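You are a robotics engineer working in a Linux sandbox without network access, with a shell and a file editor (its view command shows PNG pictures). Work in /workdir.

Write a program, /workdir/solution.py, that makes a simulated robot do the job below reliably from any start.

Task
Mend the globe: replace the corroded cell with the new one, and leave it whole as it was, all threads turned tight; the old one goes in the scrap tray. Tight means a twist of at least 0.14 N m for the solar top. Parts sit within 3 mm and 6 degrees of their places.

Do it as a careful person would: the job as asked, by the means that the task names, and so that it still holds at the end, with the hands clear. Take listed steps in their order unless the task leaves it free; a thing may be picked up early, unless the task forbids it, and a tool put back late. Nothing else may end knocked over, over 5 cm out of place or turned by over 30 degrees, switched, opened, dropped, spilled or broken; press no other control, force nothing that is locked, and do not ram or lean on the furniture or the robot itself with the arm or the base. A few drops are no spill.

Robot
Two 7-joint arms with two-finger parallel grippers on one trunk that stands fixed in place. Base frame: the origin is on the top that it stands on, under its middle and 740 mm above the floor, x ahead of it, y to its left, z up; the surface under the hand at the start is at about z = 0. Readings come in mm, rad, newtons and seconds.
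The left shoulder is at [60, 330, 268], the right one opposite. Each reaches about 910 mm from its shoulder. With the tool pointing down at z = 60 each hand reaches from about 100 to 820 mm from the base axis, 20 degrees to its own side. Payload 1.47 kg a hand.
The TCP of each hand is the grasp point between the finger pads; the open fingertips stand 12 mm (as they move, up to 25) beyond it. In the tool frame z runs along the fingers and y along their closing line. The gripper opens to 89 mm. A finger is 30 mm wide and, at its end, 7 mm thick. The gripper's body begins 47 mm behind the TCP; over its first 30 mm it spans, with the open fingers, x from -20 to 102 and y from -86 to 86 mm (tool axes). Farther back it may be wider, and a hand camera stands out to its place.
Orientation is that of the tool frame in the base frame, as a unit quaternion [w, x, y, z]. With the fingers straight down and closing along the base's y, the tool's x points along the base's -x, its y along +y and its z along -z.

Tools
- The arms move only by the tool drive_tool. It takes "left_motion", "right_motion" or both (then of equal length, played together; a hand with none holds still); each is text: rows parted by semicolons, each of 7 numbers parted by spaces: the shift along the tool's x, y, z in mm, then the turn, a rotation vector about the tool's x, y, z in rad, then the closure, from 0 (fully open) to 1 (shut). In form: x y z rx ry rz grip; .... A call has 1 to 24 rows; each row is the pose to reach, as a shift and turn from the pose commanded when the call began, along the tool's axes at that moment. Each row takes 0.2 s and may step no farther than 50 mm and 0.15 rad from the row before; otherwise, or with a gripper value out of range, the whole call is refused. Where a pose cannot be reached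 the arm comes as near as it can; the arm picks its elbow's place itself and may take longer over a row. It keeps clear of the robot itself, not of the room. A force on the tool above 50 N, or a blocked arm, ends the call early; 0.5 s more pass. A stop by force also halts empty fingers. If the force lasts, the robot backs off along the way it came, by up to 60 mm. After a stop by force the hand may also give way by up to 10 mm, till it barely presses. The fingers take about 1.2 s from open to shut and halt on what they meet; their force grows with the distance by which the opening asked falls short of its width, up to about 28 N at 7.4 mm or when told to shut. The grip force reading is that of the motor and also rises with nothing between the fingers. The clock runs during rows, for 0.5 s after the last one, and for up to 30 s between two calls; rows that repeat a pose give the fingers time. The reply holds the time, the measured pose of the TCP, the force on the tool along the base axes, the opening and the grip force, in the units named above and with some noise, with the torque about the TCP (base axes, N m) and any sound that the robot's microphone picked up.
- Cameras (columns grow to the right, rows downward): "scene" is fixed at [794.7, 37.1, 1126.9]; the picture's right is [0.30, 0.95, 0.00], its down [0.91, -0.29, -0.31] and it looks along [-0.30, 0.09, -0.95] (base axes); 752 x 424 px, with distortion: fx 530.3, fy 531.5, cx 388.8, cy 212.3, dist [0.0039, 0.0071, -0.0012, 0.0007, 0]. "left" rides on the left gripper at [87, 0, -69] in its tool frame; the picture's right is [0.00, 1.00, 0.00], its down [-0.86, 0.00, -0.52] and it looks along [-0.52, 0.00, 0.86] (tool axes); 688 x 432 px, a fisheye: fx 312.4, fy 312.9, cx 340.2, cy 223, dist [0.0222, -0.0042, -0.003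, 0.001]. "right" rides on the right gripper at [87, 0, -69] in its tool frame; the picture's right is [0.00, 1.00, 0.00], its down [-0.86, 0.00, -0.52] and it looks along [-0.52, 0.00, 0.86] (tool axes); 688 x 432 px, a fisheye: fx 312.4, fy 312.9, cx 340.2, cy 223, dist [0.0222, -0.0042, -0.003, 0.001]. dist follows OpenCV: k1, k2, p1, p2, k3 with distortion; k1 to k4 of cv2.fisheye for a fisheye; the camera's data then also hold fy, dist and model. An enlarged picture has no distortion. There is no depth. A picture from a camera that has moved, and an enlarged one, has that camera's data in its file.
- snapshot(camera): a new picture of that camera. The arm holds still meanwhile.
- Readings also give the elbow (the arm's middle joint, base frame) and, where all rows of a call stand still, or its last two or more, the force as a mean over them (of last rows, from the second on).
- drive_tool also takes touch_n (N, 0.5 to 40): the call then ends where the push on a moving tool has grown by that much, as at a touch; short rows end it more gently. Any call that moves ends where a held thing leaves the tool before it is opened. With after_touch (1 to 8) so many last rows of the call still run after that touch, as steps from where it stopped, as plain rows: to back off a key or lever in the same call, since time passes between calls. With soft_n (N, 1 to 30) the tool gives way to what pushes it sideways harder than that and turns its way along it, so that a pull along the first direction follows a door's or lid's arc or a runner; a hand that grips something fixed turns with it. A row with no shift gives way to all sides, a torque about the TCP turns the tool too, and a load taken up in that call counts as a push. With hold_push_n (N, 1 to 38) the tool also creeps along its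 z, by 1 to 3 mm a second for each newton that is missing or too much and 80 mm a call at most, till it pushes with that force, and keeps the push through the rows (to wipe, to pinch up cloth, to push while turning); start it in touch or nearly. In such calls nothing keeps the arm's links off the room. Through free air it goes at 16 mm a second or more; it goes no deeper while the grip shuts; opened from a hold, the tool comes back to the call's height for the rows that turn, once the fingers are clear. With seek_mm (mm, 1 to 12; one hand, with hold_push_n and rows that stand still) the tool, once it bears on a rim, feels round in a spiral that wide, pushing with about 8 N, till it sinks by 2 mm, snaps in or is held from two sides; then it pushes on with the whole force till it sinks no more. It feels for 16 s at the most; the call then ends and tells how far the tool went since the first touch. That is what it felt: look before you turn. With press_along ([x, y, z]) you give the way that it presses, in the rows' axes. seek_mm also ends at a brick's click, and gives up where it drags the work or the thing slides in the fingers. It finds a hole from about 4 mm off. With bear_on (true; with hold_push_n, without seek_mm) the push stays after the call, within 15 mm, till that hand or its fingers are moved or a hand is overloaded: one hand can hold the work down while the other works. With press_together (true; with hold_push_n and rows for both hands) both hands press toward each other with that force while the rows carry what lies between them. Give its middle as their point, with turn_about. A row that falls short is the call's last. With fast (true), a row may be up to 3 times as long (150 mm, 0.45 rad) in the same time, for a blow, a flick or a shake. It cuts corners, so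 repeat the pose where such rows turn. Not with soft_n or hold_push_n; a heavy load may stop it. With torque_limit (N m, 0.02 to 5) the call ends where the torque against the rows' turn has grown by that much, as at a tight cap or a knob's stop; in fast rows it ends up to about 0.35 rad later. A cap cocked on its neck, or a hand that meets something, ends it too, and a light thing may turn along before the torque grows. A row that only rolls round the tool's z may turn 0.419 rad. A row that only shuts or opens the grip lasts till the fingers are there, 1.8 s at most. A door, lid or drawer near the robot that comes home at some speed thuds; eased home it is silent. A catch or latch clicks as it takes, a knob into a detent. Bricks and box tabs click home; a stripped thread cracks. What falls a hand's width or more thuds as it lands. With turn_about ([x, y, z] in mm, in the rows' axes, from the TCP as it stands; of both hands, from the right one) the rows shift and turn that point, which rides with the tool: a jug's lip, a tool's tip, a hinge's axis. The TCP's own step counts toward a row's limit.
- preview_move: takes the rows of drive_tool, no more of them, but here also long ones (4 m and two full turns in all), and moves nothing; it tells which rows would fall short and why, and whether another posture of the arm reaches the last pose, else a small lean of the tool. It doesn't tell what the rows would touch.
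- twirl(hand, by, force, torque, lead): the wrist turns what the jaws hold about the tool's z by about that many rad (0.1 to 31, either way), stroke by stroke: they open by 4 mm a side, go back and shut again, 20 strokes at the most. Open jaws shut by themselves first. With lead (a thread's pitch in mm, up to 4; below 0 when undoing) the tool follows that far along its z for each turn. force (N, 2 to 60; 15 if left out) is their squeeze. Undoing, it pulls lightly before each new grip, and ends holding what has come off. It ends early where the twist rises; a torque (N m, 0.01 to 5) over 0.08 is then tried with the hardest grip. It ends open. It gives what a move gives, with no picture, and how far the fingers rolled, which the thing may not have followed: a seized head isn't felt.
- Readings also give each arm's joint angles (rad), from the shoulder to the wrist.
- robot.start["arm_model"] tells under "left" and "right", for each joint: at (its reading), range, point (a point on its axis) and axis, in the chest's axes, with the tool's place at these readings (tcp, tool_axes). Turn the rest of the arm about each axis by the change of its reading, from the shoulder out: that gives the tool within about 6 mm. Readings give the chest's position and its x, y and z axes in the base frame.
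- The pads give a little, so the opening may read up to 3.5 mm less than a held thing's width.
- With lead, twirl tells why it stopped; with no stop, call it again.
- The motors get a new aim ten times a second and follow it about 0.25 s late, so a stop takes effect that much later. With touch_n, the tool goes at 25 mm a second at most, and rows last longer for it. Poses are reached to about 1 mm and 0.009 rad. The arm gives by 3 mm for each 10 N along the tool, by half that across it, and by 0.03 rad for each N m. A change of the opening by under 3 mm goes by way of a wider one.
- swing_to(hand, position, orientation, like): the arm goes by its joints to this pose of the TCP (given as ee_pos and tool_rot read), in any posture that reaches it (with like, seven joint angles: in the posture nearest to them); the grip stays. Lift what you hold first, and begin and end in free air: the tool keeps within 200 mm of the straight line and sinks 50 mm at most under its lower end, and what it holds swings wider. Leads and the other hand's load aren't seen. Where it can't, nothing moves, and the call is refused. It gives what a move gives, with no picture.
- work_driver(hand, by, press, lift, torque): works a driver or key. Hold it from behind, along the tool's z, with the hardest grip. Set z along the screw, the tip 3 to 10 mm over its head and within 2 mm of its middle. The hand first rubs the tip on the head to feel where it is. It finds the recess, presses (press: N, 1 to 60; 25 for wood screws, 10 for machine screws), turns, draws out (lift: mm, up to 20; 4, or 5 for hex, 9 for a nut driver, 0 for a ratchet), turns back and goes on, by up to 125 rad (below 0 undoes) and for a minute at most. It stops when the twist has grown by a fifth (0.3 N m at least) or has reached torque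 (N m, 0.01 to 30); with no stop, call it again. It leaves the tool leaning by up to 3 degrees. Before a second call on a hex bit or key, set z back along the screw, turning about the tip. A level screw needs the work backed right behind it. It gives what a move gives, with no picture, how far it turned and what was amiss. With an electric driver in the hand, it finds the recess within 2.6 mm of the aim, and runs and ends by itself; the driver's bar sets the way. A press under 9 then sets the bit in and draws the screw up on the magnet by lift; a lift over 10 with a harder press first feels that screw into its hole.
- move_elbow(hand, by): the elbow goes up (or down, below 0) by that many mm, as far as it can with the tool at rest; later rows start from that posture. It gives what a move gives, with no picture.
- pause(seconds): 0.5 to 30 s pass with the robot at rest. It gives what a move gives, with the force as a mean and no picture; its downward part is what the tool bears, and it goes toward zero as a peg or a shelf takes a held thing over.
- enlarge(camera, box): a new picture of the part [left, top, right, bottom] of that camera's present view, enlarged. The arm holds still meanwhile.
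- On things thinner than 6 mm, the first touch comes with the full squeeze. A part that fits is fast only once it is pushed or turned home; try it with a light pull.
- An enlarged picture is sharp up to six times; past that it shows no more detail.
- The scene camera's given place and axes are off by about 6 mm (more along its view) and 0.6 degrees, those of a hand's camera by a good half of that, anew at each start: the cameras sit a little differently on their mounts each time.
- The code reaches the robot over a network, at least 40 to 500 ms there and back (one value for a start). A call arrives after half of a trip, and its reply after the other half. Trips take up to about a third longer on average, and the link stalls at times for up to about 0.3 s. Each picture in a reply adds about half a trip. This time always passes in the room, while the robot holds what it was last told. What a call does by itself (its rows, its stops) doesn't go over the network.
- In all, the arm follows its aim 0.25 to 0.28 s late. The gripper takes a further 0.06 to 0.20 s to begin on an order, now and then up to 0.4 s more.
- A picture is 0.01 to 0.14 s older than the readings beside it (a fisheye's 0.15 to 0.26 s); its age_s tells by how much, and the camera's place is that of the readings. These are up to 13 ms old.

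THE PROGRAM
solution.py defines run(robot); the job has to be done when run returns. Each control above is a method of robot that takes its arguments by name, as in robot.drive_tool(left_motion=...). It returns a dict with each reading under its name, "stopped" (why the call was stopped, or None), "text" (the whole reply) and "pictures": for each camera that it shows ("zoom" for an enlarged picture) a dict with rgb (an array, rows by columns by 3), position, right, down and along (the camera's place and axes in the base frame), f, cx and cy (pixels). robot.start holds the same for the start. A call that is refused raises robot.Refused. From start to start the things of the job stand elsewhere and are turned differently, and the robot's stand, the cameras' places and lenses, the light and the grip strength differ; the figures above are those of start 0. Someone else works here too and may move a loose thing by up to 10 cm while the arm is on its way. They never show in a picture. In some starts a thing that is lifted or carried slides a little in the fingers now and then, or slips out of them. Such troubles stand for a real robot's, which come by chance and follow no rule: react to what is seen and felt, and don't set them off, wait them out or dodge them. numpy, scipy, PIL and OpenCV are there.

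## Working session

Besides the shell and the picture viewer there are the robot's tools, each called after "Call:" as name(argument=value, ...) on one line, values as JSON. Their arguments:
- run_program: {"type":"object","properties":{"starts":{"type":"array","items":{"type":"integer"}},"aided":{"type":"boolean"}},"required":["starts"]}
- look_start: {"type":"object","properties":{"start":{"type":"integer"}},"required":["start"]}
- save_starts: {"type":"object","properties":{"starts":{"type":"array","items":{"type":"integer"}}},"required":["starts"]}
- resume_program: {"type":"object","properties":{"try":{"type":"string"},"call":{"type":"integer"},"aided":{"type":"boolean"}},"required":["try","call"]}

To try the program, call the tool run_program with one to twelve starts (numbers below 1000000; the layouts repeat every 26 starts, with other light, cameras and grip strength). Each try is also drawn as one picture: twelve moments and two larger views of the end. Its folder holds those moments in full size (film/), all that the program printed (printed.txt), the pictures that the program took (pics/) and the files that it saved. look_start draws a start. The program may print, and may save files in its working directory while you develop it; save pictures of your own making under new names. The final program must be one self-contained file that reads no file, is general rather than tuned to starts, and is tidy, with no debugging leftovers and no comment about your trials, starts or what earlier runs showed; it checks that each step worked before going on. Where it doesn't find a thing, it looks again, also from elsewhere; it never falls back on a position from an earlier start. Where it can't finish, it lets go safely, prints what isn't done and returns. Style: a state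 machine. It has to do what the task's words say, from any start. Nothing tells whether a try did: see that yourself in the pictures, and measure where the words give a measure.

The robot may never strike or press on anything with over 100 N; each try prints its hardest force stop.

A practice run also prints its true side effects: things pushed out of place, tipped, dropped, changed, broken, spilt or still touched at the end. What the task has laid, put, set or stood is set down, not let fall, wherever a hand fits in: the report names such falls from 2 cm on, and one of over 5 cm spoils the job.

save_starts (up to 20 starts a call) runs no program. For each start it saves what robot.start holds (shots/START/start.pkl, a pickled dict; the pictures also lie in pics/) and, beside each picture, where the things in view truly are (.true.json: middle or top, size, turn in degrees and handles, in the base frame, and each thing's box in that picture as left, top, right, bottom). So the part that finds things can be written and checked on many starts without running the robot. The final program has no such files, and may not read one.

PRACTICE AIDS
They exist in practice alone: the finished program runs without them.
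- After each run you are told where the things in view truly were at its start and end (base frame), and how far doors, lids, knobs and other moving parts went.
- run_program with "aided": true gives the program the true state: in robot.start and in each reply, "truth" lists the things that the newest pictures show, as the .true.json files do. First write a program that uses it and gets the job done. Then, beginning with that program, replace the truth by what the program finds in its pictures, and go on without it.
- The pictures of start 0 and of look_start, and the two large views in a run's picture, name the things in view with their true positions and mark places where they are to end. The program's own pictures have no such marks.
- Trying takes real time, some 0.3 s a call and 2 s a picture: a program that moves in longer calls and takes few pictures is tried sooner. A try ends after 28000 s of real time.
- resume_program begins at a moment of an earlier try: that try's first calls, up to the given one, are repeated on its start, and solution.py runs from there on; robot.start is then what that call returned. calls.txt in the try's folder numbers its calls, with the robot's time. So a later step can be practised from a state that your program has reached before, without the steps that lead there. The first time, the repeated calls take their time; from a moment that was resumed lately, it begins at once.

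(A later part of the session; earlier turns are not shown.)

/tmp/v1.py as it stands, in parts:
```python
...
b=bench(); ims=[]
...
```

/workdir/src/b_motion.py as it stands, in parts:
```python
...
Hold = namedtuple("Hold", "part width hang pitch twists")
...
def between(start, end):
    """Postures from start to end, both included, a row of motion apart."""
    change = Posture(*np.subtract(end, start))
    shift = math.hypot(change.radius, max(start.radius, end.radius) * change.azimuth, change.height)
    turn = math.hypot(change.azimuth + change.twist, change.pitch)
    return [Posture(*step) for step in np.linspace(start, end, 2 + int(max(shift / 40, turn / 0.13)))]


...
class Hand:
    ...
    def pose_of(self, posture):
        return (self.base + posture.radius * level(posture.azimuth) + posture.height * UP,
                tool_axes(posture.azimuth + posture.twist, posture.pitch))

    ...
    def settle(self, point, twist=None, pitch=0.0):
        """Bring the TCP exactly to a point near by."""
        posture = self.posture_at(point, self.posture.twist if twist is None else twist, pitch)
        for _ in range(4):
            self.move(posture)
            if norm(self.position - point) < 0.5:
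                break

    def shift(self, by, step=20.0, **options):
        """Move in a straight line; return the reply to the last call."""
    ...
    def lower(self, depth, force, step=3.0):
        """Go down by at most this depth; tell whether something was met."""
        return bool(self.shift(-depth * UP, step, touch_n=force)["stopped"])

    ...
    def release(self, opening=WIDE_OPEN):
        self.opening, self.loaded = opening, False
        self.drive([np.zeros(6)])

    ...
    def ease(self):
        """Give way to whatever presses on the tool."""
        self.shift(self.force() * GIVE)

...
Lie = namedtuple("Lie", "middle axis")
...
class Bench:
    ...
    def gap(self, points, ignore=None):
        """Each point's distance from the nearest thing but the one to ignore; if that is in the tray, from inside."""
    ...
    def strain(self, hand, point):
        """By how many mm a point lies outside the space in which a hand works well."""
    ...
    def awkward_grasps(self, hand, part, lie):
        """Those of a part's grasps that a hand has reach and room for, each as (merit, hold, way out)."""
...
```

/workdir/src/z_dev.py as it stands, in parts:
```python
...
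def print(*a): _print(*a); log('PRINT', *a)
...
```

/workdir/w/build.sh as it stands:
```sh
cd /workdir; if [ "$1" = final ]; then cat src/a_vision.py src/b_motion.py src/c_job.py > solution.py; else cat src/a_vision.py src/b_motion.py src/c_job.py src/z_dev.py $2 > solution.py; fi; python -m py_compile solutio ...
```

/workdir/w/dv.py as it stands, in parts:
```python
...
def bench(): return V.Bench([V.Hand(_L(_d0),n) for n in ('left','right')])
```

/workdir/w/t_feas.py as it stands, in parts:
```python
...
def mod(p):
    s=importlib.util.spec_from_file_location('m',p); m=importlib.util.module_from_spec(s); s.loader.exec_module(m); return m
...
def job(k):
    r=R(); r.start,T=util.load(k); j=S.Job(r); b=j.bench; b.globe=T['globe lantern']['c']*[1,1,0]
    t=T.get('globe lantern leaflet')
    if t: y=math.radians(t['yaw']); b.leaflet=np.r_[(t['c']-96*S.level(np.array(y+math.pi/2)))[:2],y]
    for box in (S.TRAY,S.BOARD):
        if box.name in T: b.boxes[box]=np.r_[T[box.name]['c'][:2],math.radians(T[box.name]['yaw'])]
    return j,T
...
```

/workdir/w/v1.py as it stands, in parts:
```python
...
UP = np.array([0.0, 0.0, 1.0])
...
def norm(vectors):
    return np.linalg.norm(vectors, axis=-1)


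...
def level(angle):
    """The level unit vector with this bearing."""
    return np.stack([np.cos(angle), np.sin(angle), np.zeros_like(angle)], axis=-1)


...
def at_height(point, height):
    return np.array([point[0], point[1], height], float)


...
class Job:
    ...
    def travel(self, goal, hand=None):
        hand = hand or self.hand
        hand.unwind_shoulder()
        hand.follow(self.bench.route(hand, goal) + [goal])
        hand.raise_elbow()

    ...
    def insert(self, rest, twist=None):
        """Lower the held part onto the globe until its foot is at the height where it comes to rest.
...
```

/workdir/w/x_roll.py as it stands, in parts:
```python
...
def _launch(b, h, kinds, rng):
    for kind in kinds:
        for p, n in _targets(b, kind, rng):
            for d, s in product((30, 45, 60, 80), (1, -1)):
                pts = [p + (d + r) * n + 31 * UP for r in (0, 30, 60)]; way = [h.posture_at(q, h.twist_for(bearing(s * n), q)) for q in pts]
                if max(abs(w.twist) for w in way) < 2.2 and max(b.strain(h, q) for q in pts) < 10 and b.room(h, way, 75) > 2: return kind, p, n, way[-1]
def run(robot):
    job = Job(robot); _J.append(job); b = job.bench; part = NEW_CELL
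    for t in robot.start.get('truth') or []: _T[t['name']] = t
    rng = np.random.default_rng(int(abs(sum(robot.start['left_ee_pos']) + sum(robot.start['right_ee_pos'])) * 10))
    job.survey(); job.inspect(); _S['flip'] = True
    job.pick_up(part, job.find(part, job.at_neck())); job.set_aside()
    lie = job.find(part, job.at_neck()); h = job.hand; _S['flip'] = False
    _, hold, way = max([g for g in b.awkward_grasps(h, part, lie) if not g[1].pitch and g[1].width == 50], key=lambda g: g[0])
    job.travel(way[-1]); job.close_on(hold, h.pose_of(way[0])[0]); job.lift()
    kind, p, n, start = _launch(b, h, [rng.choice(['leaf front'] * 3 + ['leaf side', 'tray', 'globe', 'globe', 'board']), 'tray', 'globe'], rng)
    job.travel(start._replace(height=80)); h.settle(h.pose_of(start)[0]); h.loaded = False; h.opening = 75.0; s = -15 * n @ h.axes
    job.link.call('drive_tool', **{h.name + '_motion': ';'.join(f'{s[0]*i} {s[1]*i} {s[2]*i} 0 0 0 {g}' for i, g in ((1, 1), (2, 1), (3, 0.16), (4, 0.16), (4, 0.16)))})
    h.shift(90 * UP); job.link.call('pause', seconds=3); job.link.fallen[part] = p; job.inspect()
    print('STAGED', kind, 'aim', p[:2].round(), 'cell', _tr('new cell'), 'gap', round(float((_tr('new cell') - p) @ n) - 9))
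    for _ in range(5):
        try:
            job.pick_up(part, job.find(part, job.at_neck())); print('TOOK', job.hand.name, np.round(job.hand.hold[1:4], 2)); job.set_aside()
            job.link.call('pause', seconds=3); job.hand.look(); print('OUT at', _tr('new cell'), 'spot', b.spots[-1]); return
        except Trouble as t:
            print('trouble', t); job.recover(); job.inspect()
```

Call:
run_program(starts=[0,1,2,3,4,5,7,9,12,13,15,20], aided=true)

```text
start 0: the program crashed; ended at 146 s after 76 calls; force stops 0; side effects: none; picture: runs/063_start0/film.png
truly, at the start (base frame, mm): globe lantern middle [304.0, 105.0, 72.0], turned 70.0 degrees; new cell middle [600.0, 191.0, 25.0], turned 35.0 degrees; solar top middle [304.0, 105.0, 156.0], turned 70.0 degrees; scrap tray top [212.0, -86.0, 4.0], turned 68.0 degrees; cell board middle [427.0, 244.0, 12.0], turned 77.0 degrees; globe lantern leaflet middle [428.0, 511.0, 133.0], turned 46.0 degrees
truly, at the end (base frame, mm): globe lantern middle [304.0, 105.0, 72.0], turned 70.0 degrees; new cell middle [470.0, -19.0, 25.0], turned -100.0 degrees; solar top middle [304.0, 105.0, 156.0], turned 70.0 degrees; scrap tray top [212.0, -86.0, 4.0], turned 68.0 degrees; cell board middle [427.0, 244.0, 12.0], turned 77.0 degrees; scrap tray middle [212.0, -86.0, 14.0], turned 68.0 degrees
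Traceback (most recent call last):
  File "solution.py", line 1745, in run
    _, hold, way = max([g for g in b.awkward_grasps(h, part, lie) if not g[1].pitch and g[1].width == 50], key=lambda g: g[0])
                   ~~~^^^^^^^^^^^^^^^^^^^^^^^^^^^^^^^^^^^^^^^^^^^^^^^^^^^^^^^^^^^^^^^^^^^^^^^^^^^^^^^^^^^^^^^^^^^^^^^^^^^^^^^^
ValueError: max() iterable argument is empty

start 1: the program crashed; ended at 125 s after 67 calls; force stops 0; side effects: none; picture: runs/063_start1/film.png
truly, at the start (base frame, mm): globe lantern middle [256.0, 100.0, 72.0], turned 70.0 degrees; new cell middle [358.0, 215.0, 25.0], turned -3.0 degrees; solar top middle [256.0, 100.0, 156.0], turned 70.0 degrees; scrap tray top [143.0, -63.0, 4.0], turned 60.0 degrees; globe lantern leaflet middle [322.0, 526.0, 133.0], turned 59.0 degrees; cell board middle [471.0, 239.0, 12.0], turned 32.0 degrees
truly, at the end (base frame, mm): globe lantern middle [256.0, 100.0, 72.0], turned 70.0 degrees; new cell middle [420.0, -23.0, 25.0], turned -140.0 degrees; solar top middle [256.0, 100.0, 156.0], turned 70.0 degrees; scrap tray top [143.0, -63.0, 4.0], turned 60.0 degrees; cell board middle [471.0, 239.0, 12.0], turned 32.0 degrees; scrap tray middle [143.0, -63.0, 14.0], turned 60.0 degrees
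Traceback (most recent call last):
  File "solution.py", line 1745, in run
    _, hold, way = max([g for g in b.awkward_grasps(h, part, lie) if not g[1].pitch and g[1].width == 50], key=lambda g: g[0])
                   ~~~^^^^^^^^^^^^^^^^^^^^^^^^^^^^^^^^^^^^^^^^^^^^^^^^^^^^^^^^^^^^^^^^^^^^^^^^^^^^^^^^^^^^^^^^^^^^^^^^^^^^^^^^
ValueError: max() iterable argument is empty

start 2: the program crashed; ended at 98 s after 59 calls; force stops 0; side effects: none; picture: runs/063_start2/film.png
truly, at the start (base frame, mm): globe lantern middle [454.0, 111.0, 72.0], turned 61.0 degrees; new cell middle [315.0, 222.0, 25.0], turned 38.0 degrees; solar top middle [454.0, 111.0, 156.0], turned 61.0 degrees; scrap tray top [191.0, 26.0, 4.0], turned 37.0 degrees; globe lantern leaflet middle [390.0, 531.0, 133.0], turned 56.0 degrees; cell board middle [533.0, 311.0, 12.0], turned 29.0 degrees
truly, at the end (base frame, mm): globe lantern middle [454.0, 111.0, 72.0], turned 61.0 degrees; new cell middle [390.0, -101.0, 25.0], turned 79.0 degrees; solar top middle [454.0, 111.0, 156.0], turned 61.0 degrees; scrap tray top [191.0, 26.0, 4.0], turned 37.0 degrees; scrap tray middle [191.0, 26.0, 14.0], turned 37.0 degrees; cell board middle [533.0, 311.0, 12.0], turned 29.0 degrees
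Traceback (most recent call last):
  File "solution.py", line 1745, in run
    _, hold, way = max([g for g in b.awkward_grasps(h, part, lie) if not g[1].pitch and g[1].width == 50], key=lambda g: g[0])
                   ~~~^^^^^^^^^^^^^^^^^^^^^^^^^^^^^^^^^^^^^^^^^^^^^^^^^^^^^^^^^^^^^^^^^^^^^^^^^^^^^^^^^^^^^^^^^^^^^^^^^^^^^^^^
ValueError: max() iterable argument is empty

start 3: the program crashed; ended at 139 s after 76 calls; force stops 0; side effects: none; picture: runs/063_start3/film.png
truly, at the start (base frame, mm): globe lantern middle [307.0, -13.0, 72.0], turned 33.0 degrees; new cell middle [176.0, 88.0, 25.0], turned -97.0 degrees; solar top middle [307.0, -13.0, 156.0], turned 33.0 degrees; scrap tray top [105.0, -108.0, 4.0], turned 63.0 degrees; cell board middle [424.0, 138.0, 12.0], turned 45.0 degrees; globe lantern leaflet middle [377.0, 407.0, 133.0], turned 45.0 degrees
truly, at the end (base frame, mm): globe lantern middle [307.0, -13.0, 72.0], turned 33.0 degrees; new cell middle [601.0, 220.0, 25.0], turned 8.0 degrees; solar top middle [307.0, -13.0, 156.0], turned 33.0 degrees; scrap tray top [105.0, -108.0, 4.0], turned 63.0 degrees; cell board middle [424.0, 138.0, 12.0], turned 45.0 degrees; globe lantern leaflet middle [377.0, 407.0, 133.0], turned 45.0 degrees
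Traceback (most recent call last):
  File "solution.py", line 1745, in run
    _, hold, way = max([g for g in b.awkward_grasps(h, part, lie) if not g[1].pitch and g[1].width == 50], key=lambda g: g[0])
                   ~~~^^^^^^^^^^^^^^^^^^^^^^^^^^^^^^^^^^^^^^^^^^^^^^^^^^^^^^^^^^^^^^^^^^^^^^^^^^^^^^^^^^^^^^^^^^^^^^^^^^^^^^^^
ValueError: max() iterable argument is empty

start 4: the program crashed; ended at 146 s after 76 calls; force stops 0; side effects: none; picture: runs/063_start4/film.png
truly, at the start (base frame, mm): globe lantern middle [354.0, 65.0, 72.0], turned 0.0 degrees; new cell middle [441.0, 323.0, 25.0], turned -74.0 degrees; solar top middle [354.0, 65.0, 156.0], turned 0.0 degrees; scrap tray top [148.0, -64.0, 4.0], turned 53.0 degrees; globe lantern leaflet middle [389.0, 498.0, 133.0], turned 39.0 degrees; scrap tray middle [148.0, -64.0, 14.0], turned 53.0 degrees; cell board middle [464.0, 214.0, 12.0], turned 35.0 degrees
truly, at the end (base frame, mm): globe lantern middle [354.0, 65.0, 72.0], turned 0.0 degrees; new cell middle [560.0, 70.0, 25.0], turned 165.0 degrees; solar top middle [354.0, 65.0, 156.0], turned 0.0 degrees; scrap tray top [148.0, -64.0, 4.0], turned 53.0 degrees; cell board middle [464.0, 214.0, 12.0], turned 35.0 degrees; scrap tray middle [148.0, -64.0, 14.0], turned 53.0 degrees; globe lantern leaflet middle [389.0, 498.0, 133.0], turned 39.0 degrees
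Traceback (most recent call last):
  File "solution.py", line 1745, in run
    _, hold, way = max([g for g in b.awkward_grasps(h, part, lie) if not g[1].pitch and g[1].width == 50], key=lambda g: g[0])
                   ~~~^^^^^^^^^^^^^^^^^^^^^^^^^^^^^^^^^^^^^^^^^^^^^^^^^^^^^^^^^^^^^^^^^^^^^^^^^^^^^^^^^^^^^^^^^^^^^^^^^^^^^^^^
ValueError: max() iterable argument is empty

start 5: the program crashed; ended at 99 s after 57 calls; force stops 0; side effects: none; picture: runs/063_start5/film.png
truly, at the start (base frame, mm): globe lantern middle [359.0, 51.0, 72.0], turned 21.0 degrees; new cell middle [403.0, 214.0, 25.0], turned 83.0 degrees; solar top middle [359.0, 51.0, 156.0], turned 21.0 degrees; scrap tray top [171.0, -63.0, 4.0], turned 50.0 degrees; globe lantern leaflet middle [384.0, 474.0, 133.0], turned 46.0 degrees; scrap tray middle [171.0, -63.0, 14.0], turned 50.0 degrees
truly, at the end (base frame, mm): globe lantern middle [359.0, 51.0, 72.0], turned 21.0 degrees; new cell middle [311.0, -180.0, 25.0], turned 20.0 degrees; solar top middle [359.0, 51.0, 156.0], turned 21.0 degrees; scrap tray top [171.0, -63.0, 4.0], turned 50.0 degrees; scrap tray middle [171.0, -63.0, 14.0], turned 50.0 degrees; globe lantern leaflet middle [384.0, 474.0, 133.0], turned 46.0 degrees
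Traceback (most recent call last):
  File "solution.py", line 1745, in run
    _, hold, way = max([g for g in b.awkward_grasps(h, part, lie) if not g[1].pitch and g[1].width == 50], key=lambda g: g[0])
                   ~~~^^^^^^^^^^^^^^^^^^^^^^^^^^^^^^^^^^^^^^^^^^^^^^^^^^^^^^^^^^^^^^^^^^^^^^^^^^^^^^^^^^^^^^^^^^^^^^^^^^^^^^^^
ValueError: max() iterable argument is empty

start 7: the program crashed; ended at 152 s after 81 calls; force stops 0; side effects: none; picture: runs/063_start7/film.png
truly, at the start (base frame, mm): globe lantern middle [245.0, -48.0, 72.0], turned -43.0 degrees; new cell middle [228.0, -190.0, 25.0], turned 167.0 degrees; solar top middle [245.0, -48.0, 156.0], turned -43.0 degrees; scrap tray top [181.0, 169.0, 4.0], turned -107.0 degrees; globe lantern leaflet middle [442.0, -434.0, 133.0], turned -88.0 degrees; cell board middle [201.0, -343.0, 12.0], turned -74.0 degrees; scrap tray middle [181.0, 169.0, 14.0], turned -107.0 degrees
truly, at the end (base frame, mm): globe lantern middle [245.0, -48.0, 72.0], turned -43.0 degrees; new cell middle [458.0, 52.0, 25.0], turned 116.0 degrees; solar top middle [245.0, -48.0, 156.0], turned -43.0 degrees; scrap tray top [181.0, 169.0, 4.0], turned -107.0 degrees; scrap tray middle [181.0, 169.0, 14.0], turned -107.0 degrees
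Traceback (most recent call last):
  File "solution.py", line 1745, in run
    _, hold, way = max([g for g in b.awkward_grasps(h, part, lie) if not g[1].pitch and g[1].width == 50], key=lambda g: g[0])
                   ~~~^^^^^^^^^^^^^^^^^^^^^^^^^^^^^^^^^^^^^^^^^^^^^^^^^^^^^^^^^^^^^^^^^^^^^^^^^^^^^^^^^^^^^^^^^^^^^^^^^^^^^^^^
ValueError: max() iterable argument is empty

start 9: the program crashed; ended at 107 s after 55 calls; force stops 0; side effects: none; picture: runs/063_start9/film.png
truly, at the start (base frame, mm): globe lantern middle [376.0, 150.0, 72.0], turned 45.0 degrees; new cell middle [502.0, 25.0, 25.0], turned 157.0 degrees; solar top middle [376.0, 150.0, 156.0], turned 45.0 degrees; scrap tray top [245.0, -39.0, 4.0], turned 61.0 degrees; globe lantern leaflet middle [474.0, 509.0, 133.0], turned 30.0 degrees; scrap tray middle [245.0, -39.0, 14.0], turned 61.0 degrees; cell board middle [565.0, 204.0, 12.0], turned 37.0 degrees
truly, at the end (base frame, mm): globe lantern middle [376.0, 150.0, 72.0], turned 45.0 degrees; new cell middle [502.0, -8.0, 25.0], turned -147.0 degrees; solar top middle [376.0, 150.0, 156.0], turned 45.0 degrees; scrap tray top [245.0, -39.0, 4.0], turned 61.0 degrees; cell board middle [565.0, 204.0, 12.0], turned 37.0 degrees; scrap tray middle [245.0, -39.0, 14.0], turned 61.0 degrees
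Traceback (most recent call last):
  File "solution.py", line 1745, in run
    _, hold, way = max([g for g in b.awkward_grasps(h, part, lie) if not g[1].pitch and g[1].width == 50], key=lambda g: g[0])
                   ~~~^^^^^^^^^^^^^^^^^^^^^^^^^^^^^^^^^^^^^^^^^^^^^^^^^^^^^^^^^^^^^^^^^^^^^^^^^^^^^^^^^^^^^^^^^^^^^^^^^^^^^^^^
ValueError: max() iterable argument is empty

start 12: the program crashed; ended at 99 s after 58 calls; force stops 0; side effects: none; picture: runs/063_start12/film.png
truly, at the start (base frame, mm): globe lantern middle [284.0, 69.0, 72.0], turned 25.0 degrees; new cell middle [411.0, 195.0, 33.0], turned -123.0 degrees; solar top middle [284.0, 69.0, 156.0], turned 25.0 degrees; scrap tray top [129.0, -61.0, 4.0], turned 54.0 degrees; cell board middle [423.0, 239.0, 12.0], turned 40.0 degrees; globe lantern leaflet middle [365.0, 488.0, 133.0], turned 55.0 degrees
truly, at the end (base frame, mm): globe lantern middle [284.0, 69.0, 72.0], turned 25.0 degrees; new cell middle [482.0, 31.0, 25.0], turned -177.0 degrees; solar top middle [284.0, 69.0, 156.0], turned 25.0 degrees; scrap tray top [129.0, -61.0, 4.0], turned 54.0 degrees; cell board middle [423.0, 239.0, 12.0], turned 40.0 degrees; globe lantern leaflet middle [365.0, 488.0, 133.0], turned 55.0 degrees; scrap tray middle [129.0, -61.0, 14.0], turned 54.0 degrees
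Traceback (most recent call last):
  File "solution.py", line 1745, in run
    _, hold, way = max([g for g in b.awkward_grasps(h, part, lie) if not g[1].pitch and g[1].width == 50], key=lambda g: g[0])
                   ~~~^^^^^^^^^^^^^^^^^^^^^^^^^^^^^^^^^^^^^^^^^^^^^^^^^^^^^^^^^^^^^^^^^^^^^^^^^^^^^^^^^^^^^^^^^^^^^^^^^^^^^^^^
ValueError: max() iterable argument is empty

start 13: the program crashed; ended at 137 s after 74 calls; force stops 0; side effects: none; picture: runs/063_start13/film.png
truly, at the start (base frame, mm): globe lantern middle [317.0, 28.0, 72.0], turned 32.0 degrees; new cell middle [189.0, 117.0, 25.0], turned 33.0 degrees; solar top middle [317.0, 28.0, 156.0], turned 32.0 degrees; scrap tray top [137.0, -38.0, 4.0], turned 46.0 degrees; cell board middle [491.0, 260.0, 12.0], turned 26.0 degrees; globe lantern leaflet middle [380.0, 481.0, 133.0], turned 48.0 degrees
truly, at the end (base frame, mm): globe lantern middle [317.0, 28.0, 72.0], turned 32.0 degrees; new cell middle [531.0, 31.0, 25.0], turned 112.0 degrees; solar top middle [317.0, 28.0, 156.0], turned 32.0 degrees; scrap tray top [137.0, -38.0, 4.0], turned 46.0 degrees; cell board middle [491.0, 260.0, 12.0], turned 26.0 degrees; scrap tray middle [137.0, -38.0, 14.0], turned 46.0 degrees
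Traceback (most recent call last):
  File "solution.py", line 1745, in run
    _, hold, way = max([g for g in b.awkward_grasps(h, part, lie) if not g[1].pitch and g[1].width == 50], key=lambda g: g[0])
                   ~~~^^^^^^^^^^^^^^^^^^^^^^^^^^^^^^^^^^^^^^^^^^^^^^^^^^^^^^^^^^^^^^^^^^^^^^^^^^^^^^^^^^^^^^^^^^^^^^^^^^^^^^^^
ValueError: max() iterable argument is empty

start 15: the program crashed; ended at 134 s after 75 calls; force stops 0; side effects: none; picture: runs/063_start15/film.png
truly, at the start (base frame, mm): globe lantern middle [176.0, -41.0, 72.0], turned -78.0 degrees; new cell middle [289.0, -136.0, 25.0], turned -9.0 degrees; solar top middle [176.0, -41.0, 156.0], turned -78.0 degrees; scrap tray top [192.0, 140.0, 4.0], turned -92.0 degrees; globe lantern leaflet middle [428.0, -429.0, 133.0], turned -94.0 degrees; cell board middle [204.0, -283.0, 12.0], turned -65.0 degrees; scrap tray middle [192.0, 140.0, 14.0], turned -92.0 degrees
truly, at the end (base frame, mm): globe lantern middle [176.0, -41.0, 72.0], turned -78.0 degrees; new cell middle [419.0, -29.0, 25.0], turned -63.0 degrees; solar top middle [176.0, -41.0, 156.0], turned -78.0 degrees; scrap tray top [192.0, 140.0, 4.0], turned -92.0 degrees; scrap tray middle [192.0, 140.0, 14.0], turned -92.0 degrees; cell board middle [204.0, -283.0, 12.0], turned -65.0 degrees; globe lantern leaflet middle [428.0, -429.0, 133.0], turned -94.0 degrees
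Traceback (most recent call last):
  File "solution.py", line 1745, in run
    _, hold, way = max([g for g in b.awkward_grasps(h, part, lie) if not g[1].pitch and g[1].width == 50], key=lambda g: g[0])
                   ~~~^^^^^^^^^^^^^^^^^^^^^^^^^^^^^^^^^^^^^^^^^^^^^^^^^^^^^^^^^^^^^^^^^^^^^^^^^^^^^^^^^^^^^^^^^^^^^^^^^^^^^^^^
ValueError: max() iterable argument is empty

start 20: the program crashed; ended at 98 s after 55 calls; force stops 0; side effects: none; picture: runs/063_start20/film.png
truly, at the start (base frame, mm): globe lantern middle [312.0, 44.0, 72.0], turned -12.0 degrees; new cell middle [350.0, 186.0, 25.0], turned -72.0 degrees; solar top middle [312.0, 44.0, 156.0], turned -12.0 degrees; scrap tray top [144.0, -76.0, 4.0], turned 58.0 degrees; cell board middle [507.0, 204.0, 12.0], turned 74.0 degrees; scrap tray middle [144.0, -76.0, 14.0], turned 58.0 degrees; globe lantern leaflet middle [356.0, 483.0, 133.0], turned 52.0 degrees
truly, at the end (base frame, mm): globe lantern middle [312.0, 44.0, 72.0], turned -12.0 degrees; new cell middle [509.0, -1.0, 25.0], turned -147.0 degrees; solar top middle [312.0, 44.0, 156.0], turned -12.0 degrees; scrap tray top [144.0, -76.0, 4.0], turned 58.0 degrees; cell board middle [507.0, 204.0, 12.0], turned 74.0 degrees; globe lantern leaflet middle [356.0, 483.0, 133.0], turned 52.0 degrees; scrap tray middle [144.0, -76.0, 14.0], turned 58.0 degrees
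Traceback (most recent call last):
  File "solution.py", line 1745, in run
    _, hold, way = max([g for g in b.awkward_grasps(h, part, lie) if not g[1].pitch and g[1].width == 50], key=lambda g: g[0])
                   ~~~^^^^^^^^^^^^^^^^^^^^^^^^^^^^^^^^^^^^^^^^^^^^^^^^^^^^^^^^^^^^^^^^^^^^^^^^^^^^^^^^^^^^^^^^^^^^^^^^^^^^^^^^
ValueError: max() iterable argument is empty
```

```bash
cd /workdir && cp w/final_055.py solution.py
```

```text
(no output)
```

```bash
cd /workdir && python - <<'E'
import sys; sys.path.insert(0,'w')
from ed import *
between(B,"            else:\n                hold = Hold(part, width + 8","\n\ndef column_gap",'''            elif abs(ahead) < part.radius + 8 and (pitch or not upright):
                hold = Hold(part, width + 8 * abs(skew) * by_ends, high + rise, pitch, twists)
                merit = -10 * abs(pitch) - 30 * abs(skew) - 3 * by_ends - 0.4 * abs(offset)
            else:
                continue
            yield merit, hold, lie.middle + rise * UP + ahead * level(heading), heading, pitch
''')
E
cat src/a_vision.py src/b_motion.py src/c_job.py > w/v1.py
cat > w/t_cmp.py <<'E'
import sys; sys.path.insert(0,'/workdir/w')
import t_feas as F, numpy as np
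from collections import Counter
A,B=F.mod('w/final_055.py'),F.mod('w/v1.py'); rng=np.random.default_rng(1); res=Counter()
for k in range(0,26,3):
    jobs=[]
    for M in (A,B): F.S=M; jobs.append(F.job(k)[0])
    for name in ('TOP','CAP','NEW_CELL','OLD_CELL'):
        for how in ('lying','head','up'):
            for d in (105,200):
                part=getattr(A,name); b=jobs[0].bench; p=b.globe+d*A.level(np.array(rng.uniform(0,6.28)))
                if b.gap(p+10*A.UP,'globe')<35: continue
                ax=A.level(np.array(rng.uniform(0,6.28))) if how=='lying' else A.UP if how=='up' else -A.UP
                i=int(np.argmin([b.strain(h,p+30*A.UP)+0.01*A.norm(p-h.base) for h in jobs[0].hands])); o=[]
                for M,j in zip((A,B),jobs):
                    g=j.bench.awkward_grasps(j.hands[i],getattr(M,name),M.Lie(M.at_height(p,part.radius if how=='lying' else part.length/2),ax))
                    m=g and max(g,key=lambda x:x[0]); o.append((round(m[1].pitch,2),round(m[1].width)) if g else None)
                res['same' if o[0]==o[1] else (name,how,*o)]+=1
for k,v in sorted(res.items(),key=str): print(k,v)
E
python w/t_cmp.py w/v1.py; sh w/build.sh dev w/x_roll.py
```

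```text
same 110
('CAP', 'lying', (-0.47, 26), (-0.25, 26)) 2
('CAP', 'lying', (-0.47, 26), (-0.25, 29)) 1
('CAP', 'lying', (-0.47, 34), (-0.25, 34)) 1
('CAP', 'lying', (0.7, 26), (-0.25, 26)) 1
('CAP', 'lying', (0.7, 34), (-0.25, 34)) 1
('CAP', 'lying', None, (-0.25, 34)) 1
('CAP', 'up', (-0.47, 34), (-0.25, 34)) 7
('CAP', 'up', (0.7, 34), (-0.25, 34)) 2
('NEW_CELL', 'head', None, (-0.25, 18)) 1
('NEW_CELL', 'lying', (0.7, 18), (-0.25, 18)) 2
('NEW_CELL', 'lying', (0.7, 50), (-0.25, 50)) 1
('NEW_CELL', 'lying', None, (-0.25, 52)) 1
('NEW_CELL', 'up', (-0.47, 18), (-0.25, 18)) 8
('NEW_CELL', 'up', None, (-0.25, 18)) 1
('OLD_CELL', 'head', (-0.47, 18), (-0.25, 18)) 5
('OLD_CELL', 'head', (0.7, 18), (-0.25, 18)) 1
('OLD_CELL', 'head', None, (-0.25, 18)) 1
('OLD_CELL', 'lying', (-0.47, 18), (-0.25, 18)) 3
('OLD_CELL', 'up', (-0.47, 18), (-0.25, 18)) 7
('OLD_CELL', 'up', (0.7, 18), (-0.25, 18)) 1
('TOP', 'head', (1.1, 58), (-0.25, 58)) 1
('TOP', 'head', None, (-0.25, 58)) 1
('TOP', 'lying', (-0.47, 44), (-0.25, 44)) 1
('TOP', 'lying', (-0.47, 58), (-0.25, 58)) 1
('TOP', 'lying', None, (-0.25, 47)) 1
('TOP', 'up', (-0.47, 58), (-0.25, 58)) 6
('TOP', 'up', (0.7, 58), (0.35, 58)) 1
('TOP', 'up', None, (-0.25, 58)) 1
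1758 solution.py
```

Call:
run_program(starts=[1,2,4,5,7,9,12,20], aided=true)

```text
start 1: the program ran to its end; ended at 228 s after 127 calls; force stops 0; side effects: none; picture: runs/064_start1/film.png
truly, at the start (base frame, mm): globe lantern middle [256.0, 100.0, 72.0], turned 70.0 degrees; new cell middle [358.0, 215.0, 25.0], turned -3.0 degrees; solar top middle [256.0, 100.0, 156.0], turned 70.0 degrees; scrap tray top [143.0, -63.0, 4.0], turned 60.0 degrees; globe lantern leaflet middle [322.0, 526.0, 133.0], turned 59.0 degrees; cell board middle [471.0, 239.0, 12.0], turned 32.0 degrees
truly, at the end (base frame, mm): globe lantern middle [256.0, 100.0, 72.0], turned 70.0 degrees; new cell middle [400.0, -50.0, 9.0], turned -44.0 degrees; solar top middle [256.0, 100.0, 156.0], turned 70.0 degrees; scrap tray top [143.0, -63.0, 4.0], turned 60.0 degrees; scrap tray middle [143.0, -63.0, 14.0], turned 60.0 degrees; cell board middle [471.0, 239.0, 12.0], turned 32.0 degrees
STAGED leaf front aim [405. 467.] cell [456. 436.   9.] gap 51
TOOK left [18. 31.  0.]
OUT at [400. -50.   9.] spot [400. -50.   0.]

start 2: the program ran to its end; ended at 201 s after 118 calls; force stops 0; side effects: none; picture: runs/064_start2/film.png
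truly, at the start (base frame, mm): globe lantern middle [454.0, 111.0, 72.0], turned 61.0 degrees; new cell middle [315.0, 222.0, 25.0], turned 38.0 degrees; solar top middle [454.0, 111.0, 156.0], turned 61.0 degrees; scrap tray top [191.0, 26.0, 4.0], turned 37.0 degrees; globe lantern leaflet middle [390.0, 531.0, 133.0], turned 56.0 degrees; cell board middle [533.0, 311.0, 12.0], turned 29.0 degrees
truly, at the end (base frame, mm): globe lantern middle [454.0, 111.0, 72.0], turned 61.0 degrees; new cell middle [352.0, -62.0, 9.0], turned 123.0 degrees; solar top middle [454.0, 111.0, 156.0], turned 61.0 degrees; scrap tray top [191.0, 26.0, 4.0], turned 37.0 degrees; scrap tray middle [191.0, 26.0, 14.0], turned 37.0 degrees; cell board middle [533.0, 311.0, 12.0], turned 29.0 degrees
STAGED globe aim [430.  43.] cell [403. -36.   9.] gap 75
TOOK left [18. 31.  0.]
OUT at [352. -62.   9.] spot [350. -60.   0.]

start 4: the program ran to its end; ended at 241 s after 134 calls; force stops 0; side effects: none; picture: runs/064_start4/film.png
truly, at the start (base frame, mm): globe lantern middle [354.0, 65.0, 72.0], turned 0.0 degrees; new cell middle [441.0, 323.0, 25.0], turned -74.0 degrees; solar top middle [354.0, 65.0, 156.0], turned 0.0 degrees; scrap tray top [148.0, -64.0, 4.0], turned 53.0 degrees; globe lantern leaflet middle [389.0, 498.0, 133.0], turned 39.0 degrees; scrap tray middle [148.0, -64.0, 14.0], turned 53.0 degrees; cell board middle [464.0, 214.0, 12.0], turned 35.0 degrees
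truly, at the end (base frame, mm): globe lantern middle [354.0, 65.0, 72.0], turned 0.0 degrees; new cell middle [621.0, 318.0, 9.0], turned 3.0 degrees; solar top middle [354.0, 65.0, 156.0], turned 0.0 degrees; scrap tray top [148.0, -64.0, 4.0], turned 53.0 degrees; cell board middle [464.0, 214.0, 12.0], turned 35.0 degrees; globe lantern leaflet middle [389.0, 498.0, 133.0], turned 39.0 degrees
STAGED board aim [501. 178.] cell [534. 129.   9.] gap 50
TOOK left [18. 31.  0.]
OUT at [621. 318.   9.] spot [620. 320.   0.]

start 5: the program ran to its end; ended at 208 s after 115 calls; force stops 0; side effects: none; picture: runs/064_start5/film.png
truly, at the start (base frame, mm): globe lantern middle [359.0, 51.0, 72.0], turned 21.0 degrees; new cell middle [403.0, 214.0, 25.0], turned 83.0 degrees; solar top middle [359.0, 51.0, 156.0], turned 21.0 degrees; scrap tray top [171.0, -63.0, 4.0], turned 50.0 degrees; globe lantern leaflet middle [384.0, 474.0, 133.0], turned 46.0 degrees; scrap tray middle [171.0, -63.0, 14.0], turned 50.0 degrees
truly, at the end (base frame, mm): globe lantern middle [359.0, 51.0, 72.0], turned 21.0 degrees; new cell middle [311.0, -178.0, 9.0], turned 34.0 degrees; solar top middle [359.0, 51.0, 156.0], turned 21.0 degrees; scrap tray top [171.0, -63.0, 4.0], turned 50.0 degrees; scrap tray middle [171.0, -63.0, 14.0], turned 50.0 degrees; globe lantern leaflet middle [384.0, 474.0, 133.0], turned 46.0 degrees
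STAGED leaf front aim [343. 297.] cell [390. 252.   9.] gap 56
TOOK right [50. 29.  0.]
OUT at [ 311. -178.    9.] spot [ 310. -180.    0.]

start 7: the program ran to its end; ended at 234 s after 136 calls; force stops 0; side effects: none; picture: runs/064_start7/film.png
truly, at the start (base frame, mm): globe lantern middle [245.0, -48.0, 72.0], turned -43.0 degrees; new cell middle [228.0, -190.0, 25.0], turned 167.0 degrees; solar top middle [245.0, -48.0, 156.0], turned -43.0 degrees; scrap tray top [181.0, 169.0, 4.0], turned -107.0 degrees; globe lantern leaflet middle [442.0, -434.0, 133.0], turned -88.0 degrees; cell board middle [201.0, -343.0, 12.0], turned -74.0 degrees; scrap tray middle [181.0, 169.0, 14.0], turned -107.0 degrees
truly, at the end (base frame, mm): globe lantern middle [245.0, -48.0, 72.0], turned -43.0 degrees; new cell middle [494.0, 4.0, 25.0], turned -82.0 degrees; solar top middle [245.0, -48.0, 156.0], turned -43.0 degrees; scrap tray top [181.0, 169.0, 4.0], turned -107.0 degrees; scrap tray middle [181.0, 169.0, 14.0], turned -107.0 degrees
STAGED globe aim [308. -17.] cell [372.  15.   9.] gap 62
TOOK right [18.   35.34  1.1 ]
OUT at [494.   4.  25.] spot [480.  20.   0.]

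start 9: the program ran to its end; ended at 219 s after 113 calls; force stops 0; side effects: none; picture: runs/064_start9/film.png
truly, at the start (base frame, mm): globe lantern middle [376.0, 150.0, 72.0], turned 45.0 degrees; new cell middle [502.0, 25.0, 25.0], turned 157.0 degrees; solar top middle [376.0, 150.0, 156.0], turned 45.0 degrees; scrap tray top [245.0, -39.0, 4.0], turned 61.0 degrees; globe lantern leaflet middle [474.0, 509.0, 133.0], turned 30.0 degrees; scrap tray middle [245.0, -39.0, 14.0], turned 61.0 degrees; cell board middle [565.0, 204.0, 12.0], turned 37.0 degrees
truly, at the end (base frame, mm): globe lantern middle [376.0, 150.0, 72.0], turned 45.0 degrees; new cell middle [462.0, -42.0, 9.0], turned -40.0 degrees; solar top middle [376.0, 150.0, 156.0], turned 45.0 degrees; scrap tray top [245.0, -39.0, 4.0], turned 61.0 degrees; scrap tray middle [245.0, -39.0, 14.0], turned 61.0 degrees; cell board middle [565.0, 204.0, 12.0], turned 37.0 degrees
STAGED leaf front aim [523. 425.] cell [546. 385.   9.] gap 37
TOOK left [50. 29.  0.]
OUT at [462. -42.   9.] spot [460. -40.   0.]

start 12: the program ran to its end; ended at 204 s after 117 calls; force stops 0; side effects: none; picture: runs/064_start12/film.png
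truly, at the start (base frame, mm): globe lantern middle [284.0, 69.0, 72.0], turned 25.0 degrees; new cell middle [411.0, 195.0, 33.0], turned -123.0 degrees; solar top middle [284.0, 69.0, 156.0], turned 25.0 degrees; scrap tray top [129.0, -61.0, 4.0], turned 54.0 degrees; cell board middle [423.0, 239.0, 12.0], turned 40.0 degrees; globe lantern leaflet middle [365.0, 488.0, 133.0], turned 55.0 degrees
truly, at the end (base frame, mm): globe lantern middle [284.0, 69.0, 72.0], turned 25.0 degrees; new cell middle [303.0, -158.0, 9.0], turned -142.0 degrees; solar top middle [284.0, 69.0, 156.0], turned 25.0 degrees; scrap tray top [129.0, -61.0, 4.0], turned 54.0 degrees; scrap tray middle [129.0, -61.0, 14.0], turned 54.0 degrees; globe lantern leaflet middle [365.0, 488.0, 133.0], turned 55.0 degrees; cell board middle [423.0, 239.0, 12.0], turned 40.0 degrees
STAGED globe aim [302.   0.] cell [322. -67.   9.] gap 61
TOOK right [50. 29.  0.]
OUT at [ 303. -158.    9.] spot [ 300. -160.    0.]

start 20: the program ran to its end; ended at 198 s after 109 calls; force stops 0; side effects: none; picture: runs/064_start20/film.png
truly, at the start (base frame, mm): globe lantern middle [312.0, 44.0, 72.0], turned -12.0 degrees; new cell middle [350.0, 186.0, 25.0], turned -72.0 degrees; solar top middle [312.0, 44.0, 156.0], turned -12.0 degrees; scrap tray top [144.0, -76.0, 4.0], turned 58.0 degrees; cell board middle [507.0, 204.0, 12.0], turned 74.0 degrees; scrap tray middle [144.0, -76.0, 14.0], turned 58.0 degrees; globe lantern leaflet middle [356.0, 483.0, 133.0], turned 52.0 degrees
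truly, at the end (base frame, mm): globe lantern middle [312.0, 44.0, 72.0], turned -12.0 degrees; new cell middle [320.0, -200.0, 9.0], turned -152.0 degrees; solar top middle [312.0, 44.0, 156.0], turned -12.0 degrees; scrap tray top [144.0, -76.0, 4.0], turned 58.0 degrees; scrap tray middle [144.0, -76.0, 14.0], turned 58.0 degrees; globe lantern leaflet middle [356.0, 483.0, 133.0], turned 52.0 degrees
STAGED tray aim [193. -99.] cell [ 246. -132.    9.] gap 54
TOOK right [50. 29.  0.]
OUT at [ 320. -200.    9.] spot [ 320. -200.    0.]
```

```bash
cd /workdir && cp w/final_055.py solution.py
```

```text
(no output)
```

```bash
cd /workdir && python - <<'E'
s=open('w/x_roll.py').read()
i=s.index("    job.travel(start._replace(height=80))"); j=s.index("    h.shift(90 * UP)")
s=s[:i]+'''    back = h.pose_of(start)[0]; job.travel(start._replace(height=80)); h.settle(back - 36 * n + 30 * UP); h.lower(40, 3); h.ease(); h.release(75.0); h.shift(40 * UP)
    h.release(0.0); h.settle(back + 40 * UP); h.settle(back - 3 * UP); h.shift(-60 * n, 30)
'''+s[j:]
s=s.replace("for d, s in product((30, 45, 60, 80), (1, -1))","for d, s in product((36, 48, 60, 80), (1, -1))").replace("['leaf front'] * 3 + ['leaf side',","['leaf front'] * 2 + ['leaf side', 'leaf side',")
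open('w/x_roll.py','w').write(s)
E
sh w/build.sh dev w/x_roll.py
```

```text
1758 solution.py
```

Call:
run_program(starts=[1,2,4,5,7,9,13,20], aided=true)

```text
start 1: the program ran to its end; ended at 272 s after 147 calls; force stops 0; side effects: none; picture: runs/065_start1/film.png
truly, at the start (base frame, mm): globe lantern middle [256.0, 100.0, 72.0], turned 70.0 degrees; new cell middle [358.0, 215.0, 25.0], turned -3.0 degrees; solar top middle [256.0, 100.0, 156.0], turned 70.0 degrees; scrap tray top [143.0, -63.0, 4.0], turned 60.0 degrees; globe lantern leaflet middle [322.0, 526.0, 133.0], turned 59.0 degrees; cell board middle [471.0, 239.0, 12.0], turned 32.0 degrees
truly, at the end (base frame, mm): globe lantern middle [256.0, 100.0, 72.0], turned 70.0 degrees; new cell middle [393.0, -44.0, 9.0], turned -32.0 degrees; solar top middle [256.0, 100.0, 156.0], turned 70.0 degrees; scrap tray top [143.0, -63.0, 4.0], turned 60.0 degrees; scrap tray middle [143.0, -63.0, 14.0], turned 60.0 degrees; cell board middle [471.0, 239.0, 12.0], turned 32.0 degrees
STAGED leaf side aim [494. 665.] cell [499. 673.   9.] gap 1
TOOK left [51.6  29.   -0.25]
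OUT at [393. -44.   9.] spot [400. -50.   0.]

start 2: the program ran to its end; ended at 295 s after 181 calls; force stops 0; side effects: none; picture: runs/065_start2/film.png
truly, at the start (base frame, mm): globe lantern middle [454.0, 111.0, 72.0], turned 61.0 degrees; new cell middle [315.0, 222.0, 25.0], turned 38.0 degrees; solar top middle [454.0, 111.0, 156.0], turned 61.0 degrees; scrap tray top [191.0, 26.0, 4.0], turned 37.0 degrees; globe lantern leaflet middle [390.0, 531.0, 133.0], turned 56.0 degrees; cell board middle [533.0, 311.0, 12.0], turned 29.0 degrees
truly, at the end (base frame, mm): globe lantern middle [454.0, 111.0, 72.0], turned 61.0 degrees; new cell middle [335.0, -102.0, 9.0], turned -63.0 degrees; solar top middle [454.0, 111.0, 156.0], turned 61.0 degrees; scrap tray top [191.0, 26.0, 4.0], turned 37.0 degrees; scrap tray middle [191.0, 26.0, 14.0], turned 37.0 degrees
STAGED globe aim [430.  43.] cell [433.  49.   9.] gap -15
TOOK left [50.   29.   -0.47]
trouble the new cell slipped out of the hand
TOOK left [50.   29.   -0.25]
OUT at [ 335. -102.    9.] spot [ 340. -110.    0.]

start 4: the program ran to its end; ended at 263 s after 151 calls; force stops 0; side effects: none; picture: runs/065_start4/film.png
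truly, at the start (base frame, mm): globe lantern middle [354.0, 65.0, 72.0], turned 0.0 degrees; new cell middle [441.0, 323.0, 25.0], turned -74.0 degrees; solar top middle [354.0, 65.0, 156.0], turned 0.0 degrees; scrap tray top [148.0, -64.0, 4.0], turned 53.0 degrees; globe lantern leaflet middle [389.0, 498.0, 133.0], turned 39.0 degrees; scrap tray middle [148.0, -64.0, 14.0], turned 53.0 degrees; cell board middle [464.0, 214.0, 12.0], turned 35.0 degrees
truly, at the end (base frame, mm): globe lantern middle [354.0, 65.0, 72.0], turned 0.0 degrees; new cell middle [620.0, 321.0, 9.0], turned -177.0 degrees; solar top middle [354.0, 65.0, 156.0], turned 0.0 degrees; scrap tray top [148.0, -64.0, 4.0], turned 53.0 degrees; cell board middle [463.0, 216.0, 12.0], turned 35.0 degrees; globe lantern leaflet middle [389.0, 498.0, 133.0], turned 39.0 degrees
STAGED board aim [501. 178.] cell [506. 171.   9.] gap 0
TOOK left [18. 31.  0.]
OUT at [620. 321.   9.] spot [620. 320.   0.]

start 5: the program ran to its end; ended at 297 s after 180 calls; force stops 0; side effects: none; picture: runs/065_start5/film.png
truly, at the start (base frame, mm): globe lantern middle [359.0, 51.0, 72.0], turned 21.0 degrees; new cell middle [403.0, 214.0, 25.0], turned 83.0 degrees; solar top middle [359.0, 51.0, 156.0], turned 21.0 degrees; scrap tray top [171.0, -63.0, 4.0], turned 50.0 degrees; globe lantern leaflet middle [384.0, 474.0, 133.0], turned 46.0 degrees; scrap tray middle [171.0, -63.0, 14.0], turned 50.0 degrees
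truly, at the end (base frame, mm): globe lantern middle [359.0, 51.0, 72.0], turned 21.0 degrees; new cell middle [301.0, -186.0, 9.0], turned 33.0 degrees; solar top middle [359.0, 51.0, 156.0], turned 21.0 degrees; scrap tray top [167.0, -68.0, 4.0], turned 50.0 degrees; scrap tray middle [167.0, -68.0, 14.0], turned 50.0 degrees; globe lantern leaflet middle [384.0, 474.0, 133.0], turned 46.0 degrees
STAGED tray aim [222. -86.] cell [231. -94.   9.] gap 3
trouble the hand met something on its way down to the new cell
trouble the hand met something on its way down to the new cell
TOOK right [50.   29.   -0.25]
OUT at [ 301. -186.    9.] spot [ 310. -180.    0.]

start 7: the program ran to its end; ended at 265 s after 153 calls; force stops 0; side effects: none; picture: runs/065_start7/film.png
truly, at the start (base frame, mm): globe lantern middle [245.0, -48.0, 72.0], turned -43.0 degrees; new cell middle [228.0, -190.0, 25.0], turned 167.0 degrees; solar top middle [245.0, -48.0, 156.0], turned -43.0 degrees; scrap tray top [181.0, 169.0, 4.0], turned -107.0 degrees; globe lantern leaflet middle [442.0, -434.0, 133.0], turned -88.0 degrees; cell board middle [201.0, -343.0, 12.0], turned -74.0 degrees; scrap tray middle [181.0, 169.0, 14.0], turned -107.0 degrees
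truly, at the end (base frame, mm): globe lantern middle [245.0, -48.0, 72.0], turned -43.0 degrees; new cell middle [471.0, 15.0, 9.0], turned 35.0 degrees; solar top middle [245.0, -48.0, 156.0], turned -43.0 degrees; scrap tray top [181.0, 169.0, 4.0], turned -107.0 degrees; scrap tray middle [181.0, 169.0, 14.0], turned -107.0 degrees
STAGED globe aim [308. -17.] cell [304. -18.   9.] gap -13
TOOK right [50.   29.   -0.47]
OUT at [471.  15.   9.] spot [480.  20.   0.]

start 9: the program ran to its end; ended at 344 s after 184 calls; force stops 0; side effects: none; picture: runs/065_start9/film.png
truly, at the start (base frame, mm): globe lantern middle [376.0, 150.0, 72.0], turned 45.0 degrees; new cell middle [502.0, 25.0, 25.0], turned 157.0 degrees; solar top middle [376.0, 150.0, 156.0], turned 45.0 degrees; scrap tray top [245.0, -39.0, 4.0], turned 61.0 degrees; globe lantern leaflet middle [474.0, 509.0, 133.0], turned 30.0 degrees; scrap tray middle [245.0, -39.0, 14.0], turned 61.0 degrees; cell board middle [565.0, 204.0, 12.0], turned 37.0 degrees
truly, at the end (base frame, mm): globe lantern middle [376.0, 150.0, 72.0], turned 45.0 degrees; new cell middle [454.0, -36.0, 9.0], turned -17.0 degrees; solar top middle [376.0, 150.0, 156.0], turned 45.0 degrees; scrap tray top [245.0, -39.0, 4.0], turned 61.0 degrees; scrap tray middle [245.0, -39.0, 14.0], turned 61.0 degrees; cell board middle [565.0, 204.0, 12.0], turned 37.0 degrees
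STAGED leaf front aim [523. 425.] cell [529. 419.   9.] gap -1
trouble the fingers missed the new cell
trouble the fingers missed the new cell
TOOK left [53.2  29.   -0.25]
OUT at [454. -36.   9.] spot [460. -40.   0.]

start 13: the program ran to its end; ended at 261 s after 148 calls; force stops 0; side effects: none; picture: runs/065_start13/film.png
truly, at the start (base frame, mm): globe lantern middle [317.0, 28.0, 72.0], turned 32.0 degrees; new cell middle [189.0, 117.0, 25.0], turned 33.0 degrees; solar top middle [317.0, 28.0, 156.0], turned 32.0 degrees; scrap tray top [137.0, -38.0, 4.0], turned 46.0 degrees; cell board middle [491.0, 260.0, 12.0], turned 26.0 degrees; globe lantern leaflet middle [380.0, 481.0, 133.0], turned 48.0 degrees
truly, at the end (base frame, mm): globe lantern middle [317.0, 28.0, 72.0], turned 32.0 degrees; new cell middle [543.0, 77.0, 9.0], turned 131.0 degrees; solar top middle [317.0, 28.0, 156.0], turned 32.0 degrees; scrap tray top [137.0, -38.0, 4.0], turned 46.0 degrees; cell board middle [490.0, 261.0, 12.0], turned 27.0 degrees; globe lantern leaflet middle [380.0, 481.0, 133.0], turned 48.0 degrees; scrap tray middle [137.0, -38.0, 14.0], turned 46.0 degrees
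STAGED board aim [497. 206.] cell [503. 198.   9.] gap 1
TOOK left [18. 31.  0.]
OUT at [543.  77.   9.] spot [540.  80.   0.]

start 20: the program ran to its end; ended at 219 s after 128 calls; force stops 0; side effects: none; picture: runs/065_start20/film.png
truly, at the start (base frame, mm): globe lantern middle [312.0, 44.0, 72.0], turned -12.0 degrees; new cell middle [350.0, 186.0, 25.0], turned -72.0 degrees; solar top middle [312.0, 44.0, 156.0], turned -12.0 degrees; scrap tray top [144.0, -76.0, 4.0], turned 58.0 degrees; cell board middle [507.0, 204.0, 12.0], turned 74.0 degrees; scrap tray middle [144.0, -76.0, 14.0], turned 58.0 degrees; globe lantern leaflet middle [356.0, 483.0, 133.0], turned 52.0 degrees
truly, at the end (base frame, mm): globe lantern middle [312.0, 44.0, 72.0], turned -12.0 degrees; new cell middle [314.0, -194.0, 9.0], turned 32.0 degrees; solar top middle [312.0, 44.0, 156.0], turned -12.0 degrees; scrap tray top [144.0, -75.0, 4.0], turned 58.0 degrees; scrap tray middle [144.0, -75.0, 14.0], turned 58.0 degrees; globe lantern leaflet middle [356.0, 483.0, 133.0], turned 52.0 degrees; cell board middle [507.0, 204.0, 12.0], turned 74.0 degrees
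STAGED tray aim [193. -99.] cell [ 204. -100.    9.] gap 1
TOOK right [50. 29.  0.]
OUT at [ 314. -194.    9.] spot [ 320. -190.    0.]
```

```bash
cd /workdir && cp w/final_055.py solution.py
```

```text
(no output)
```

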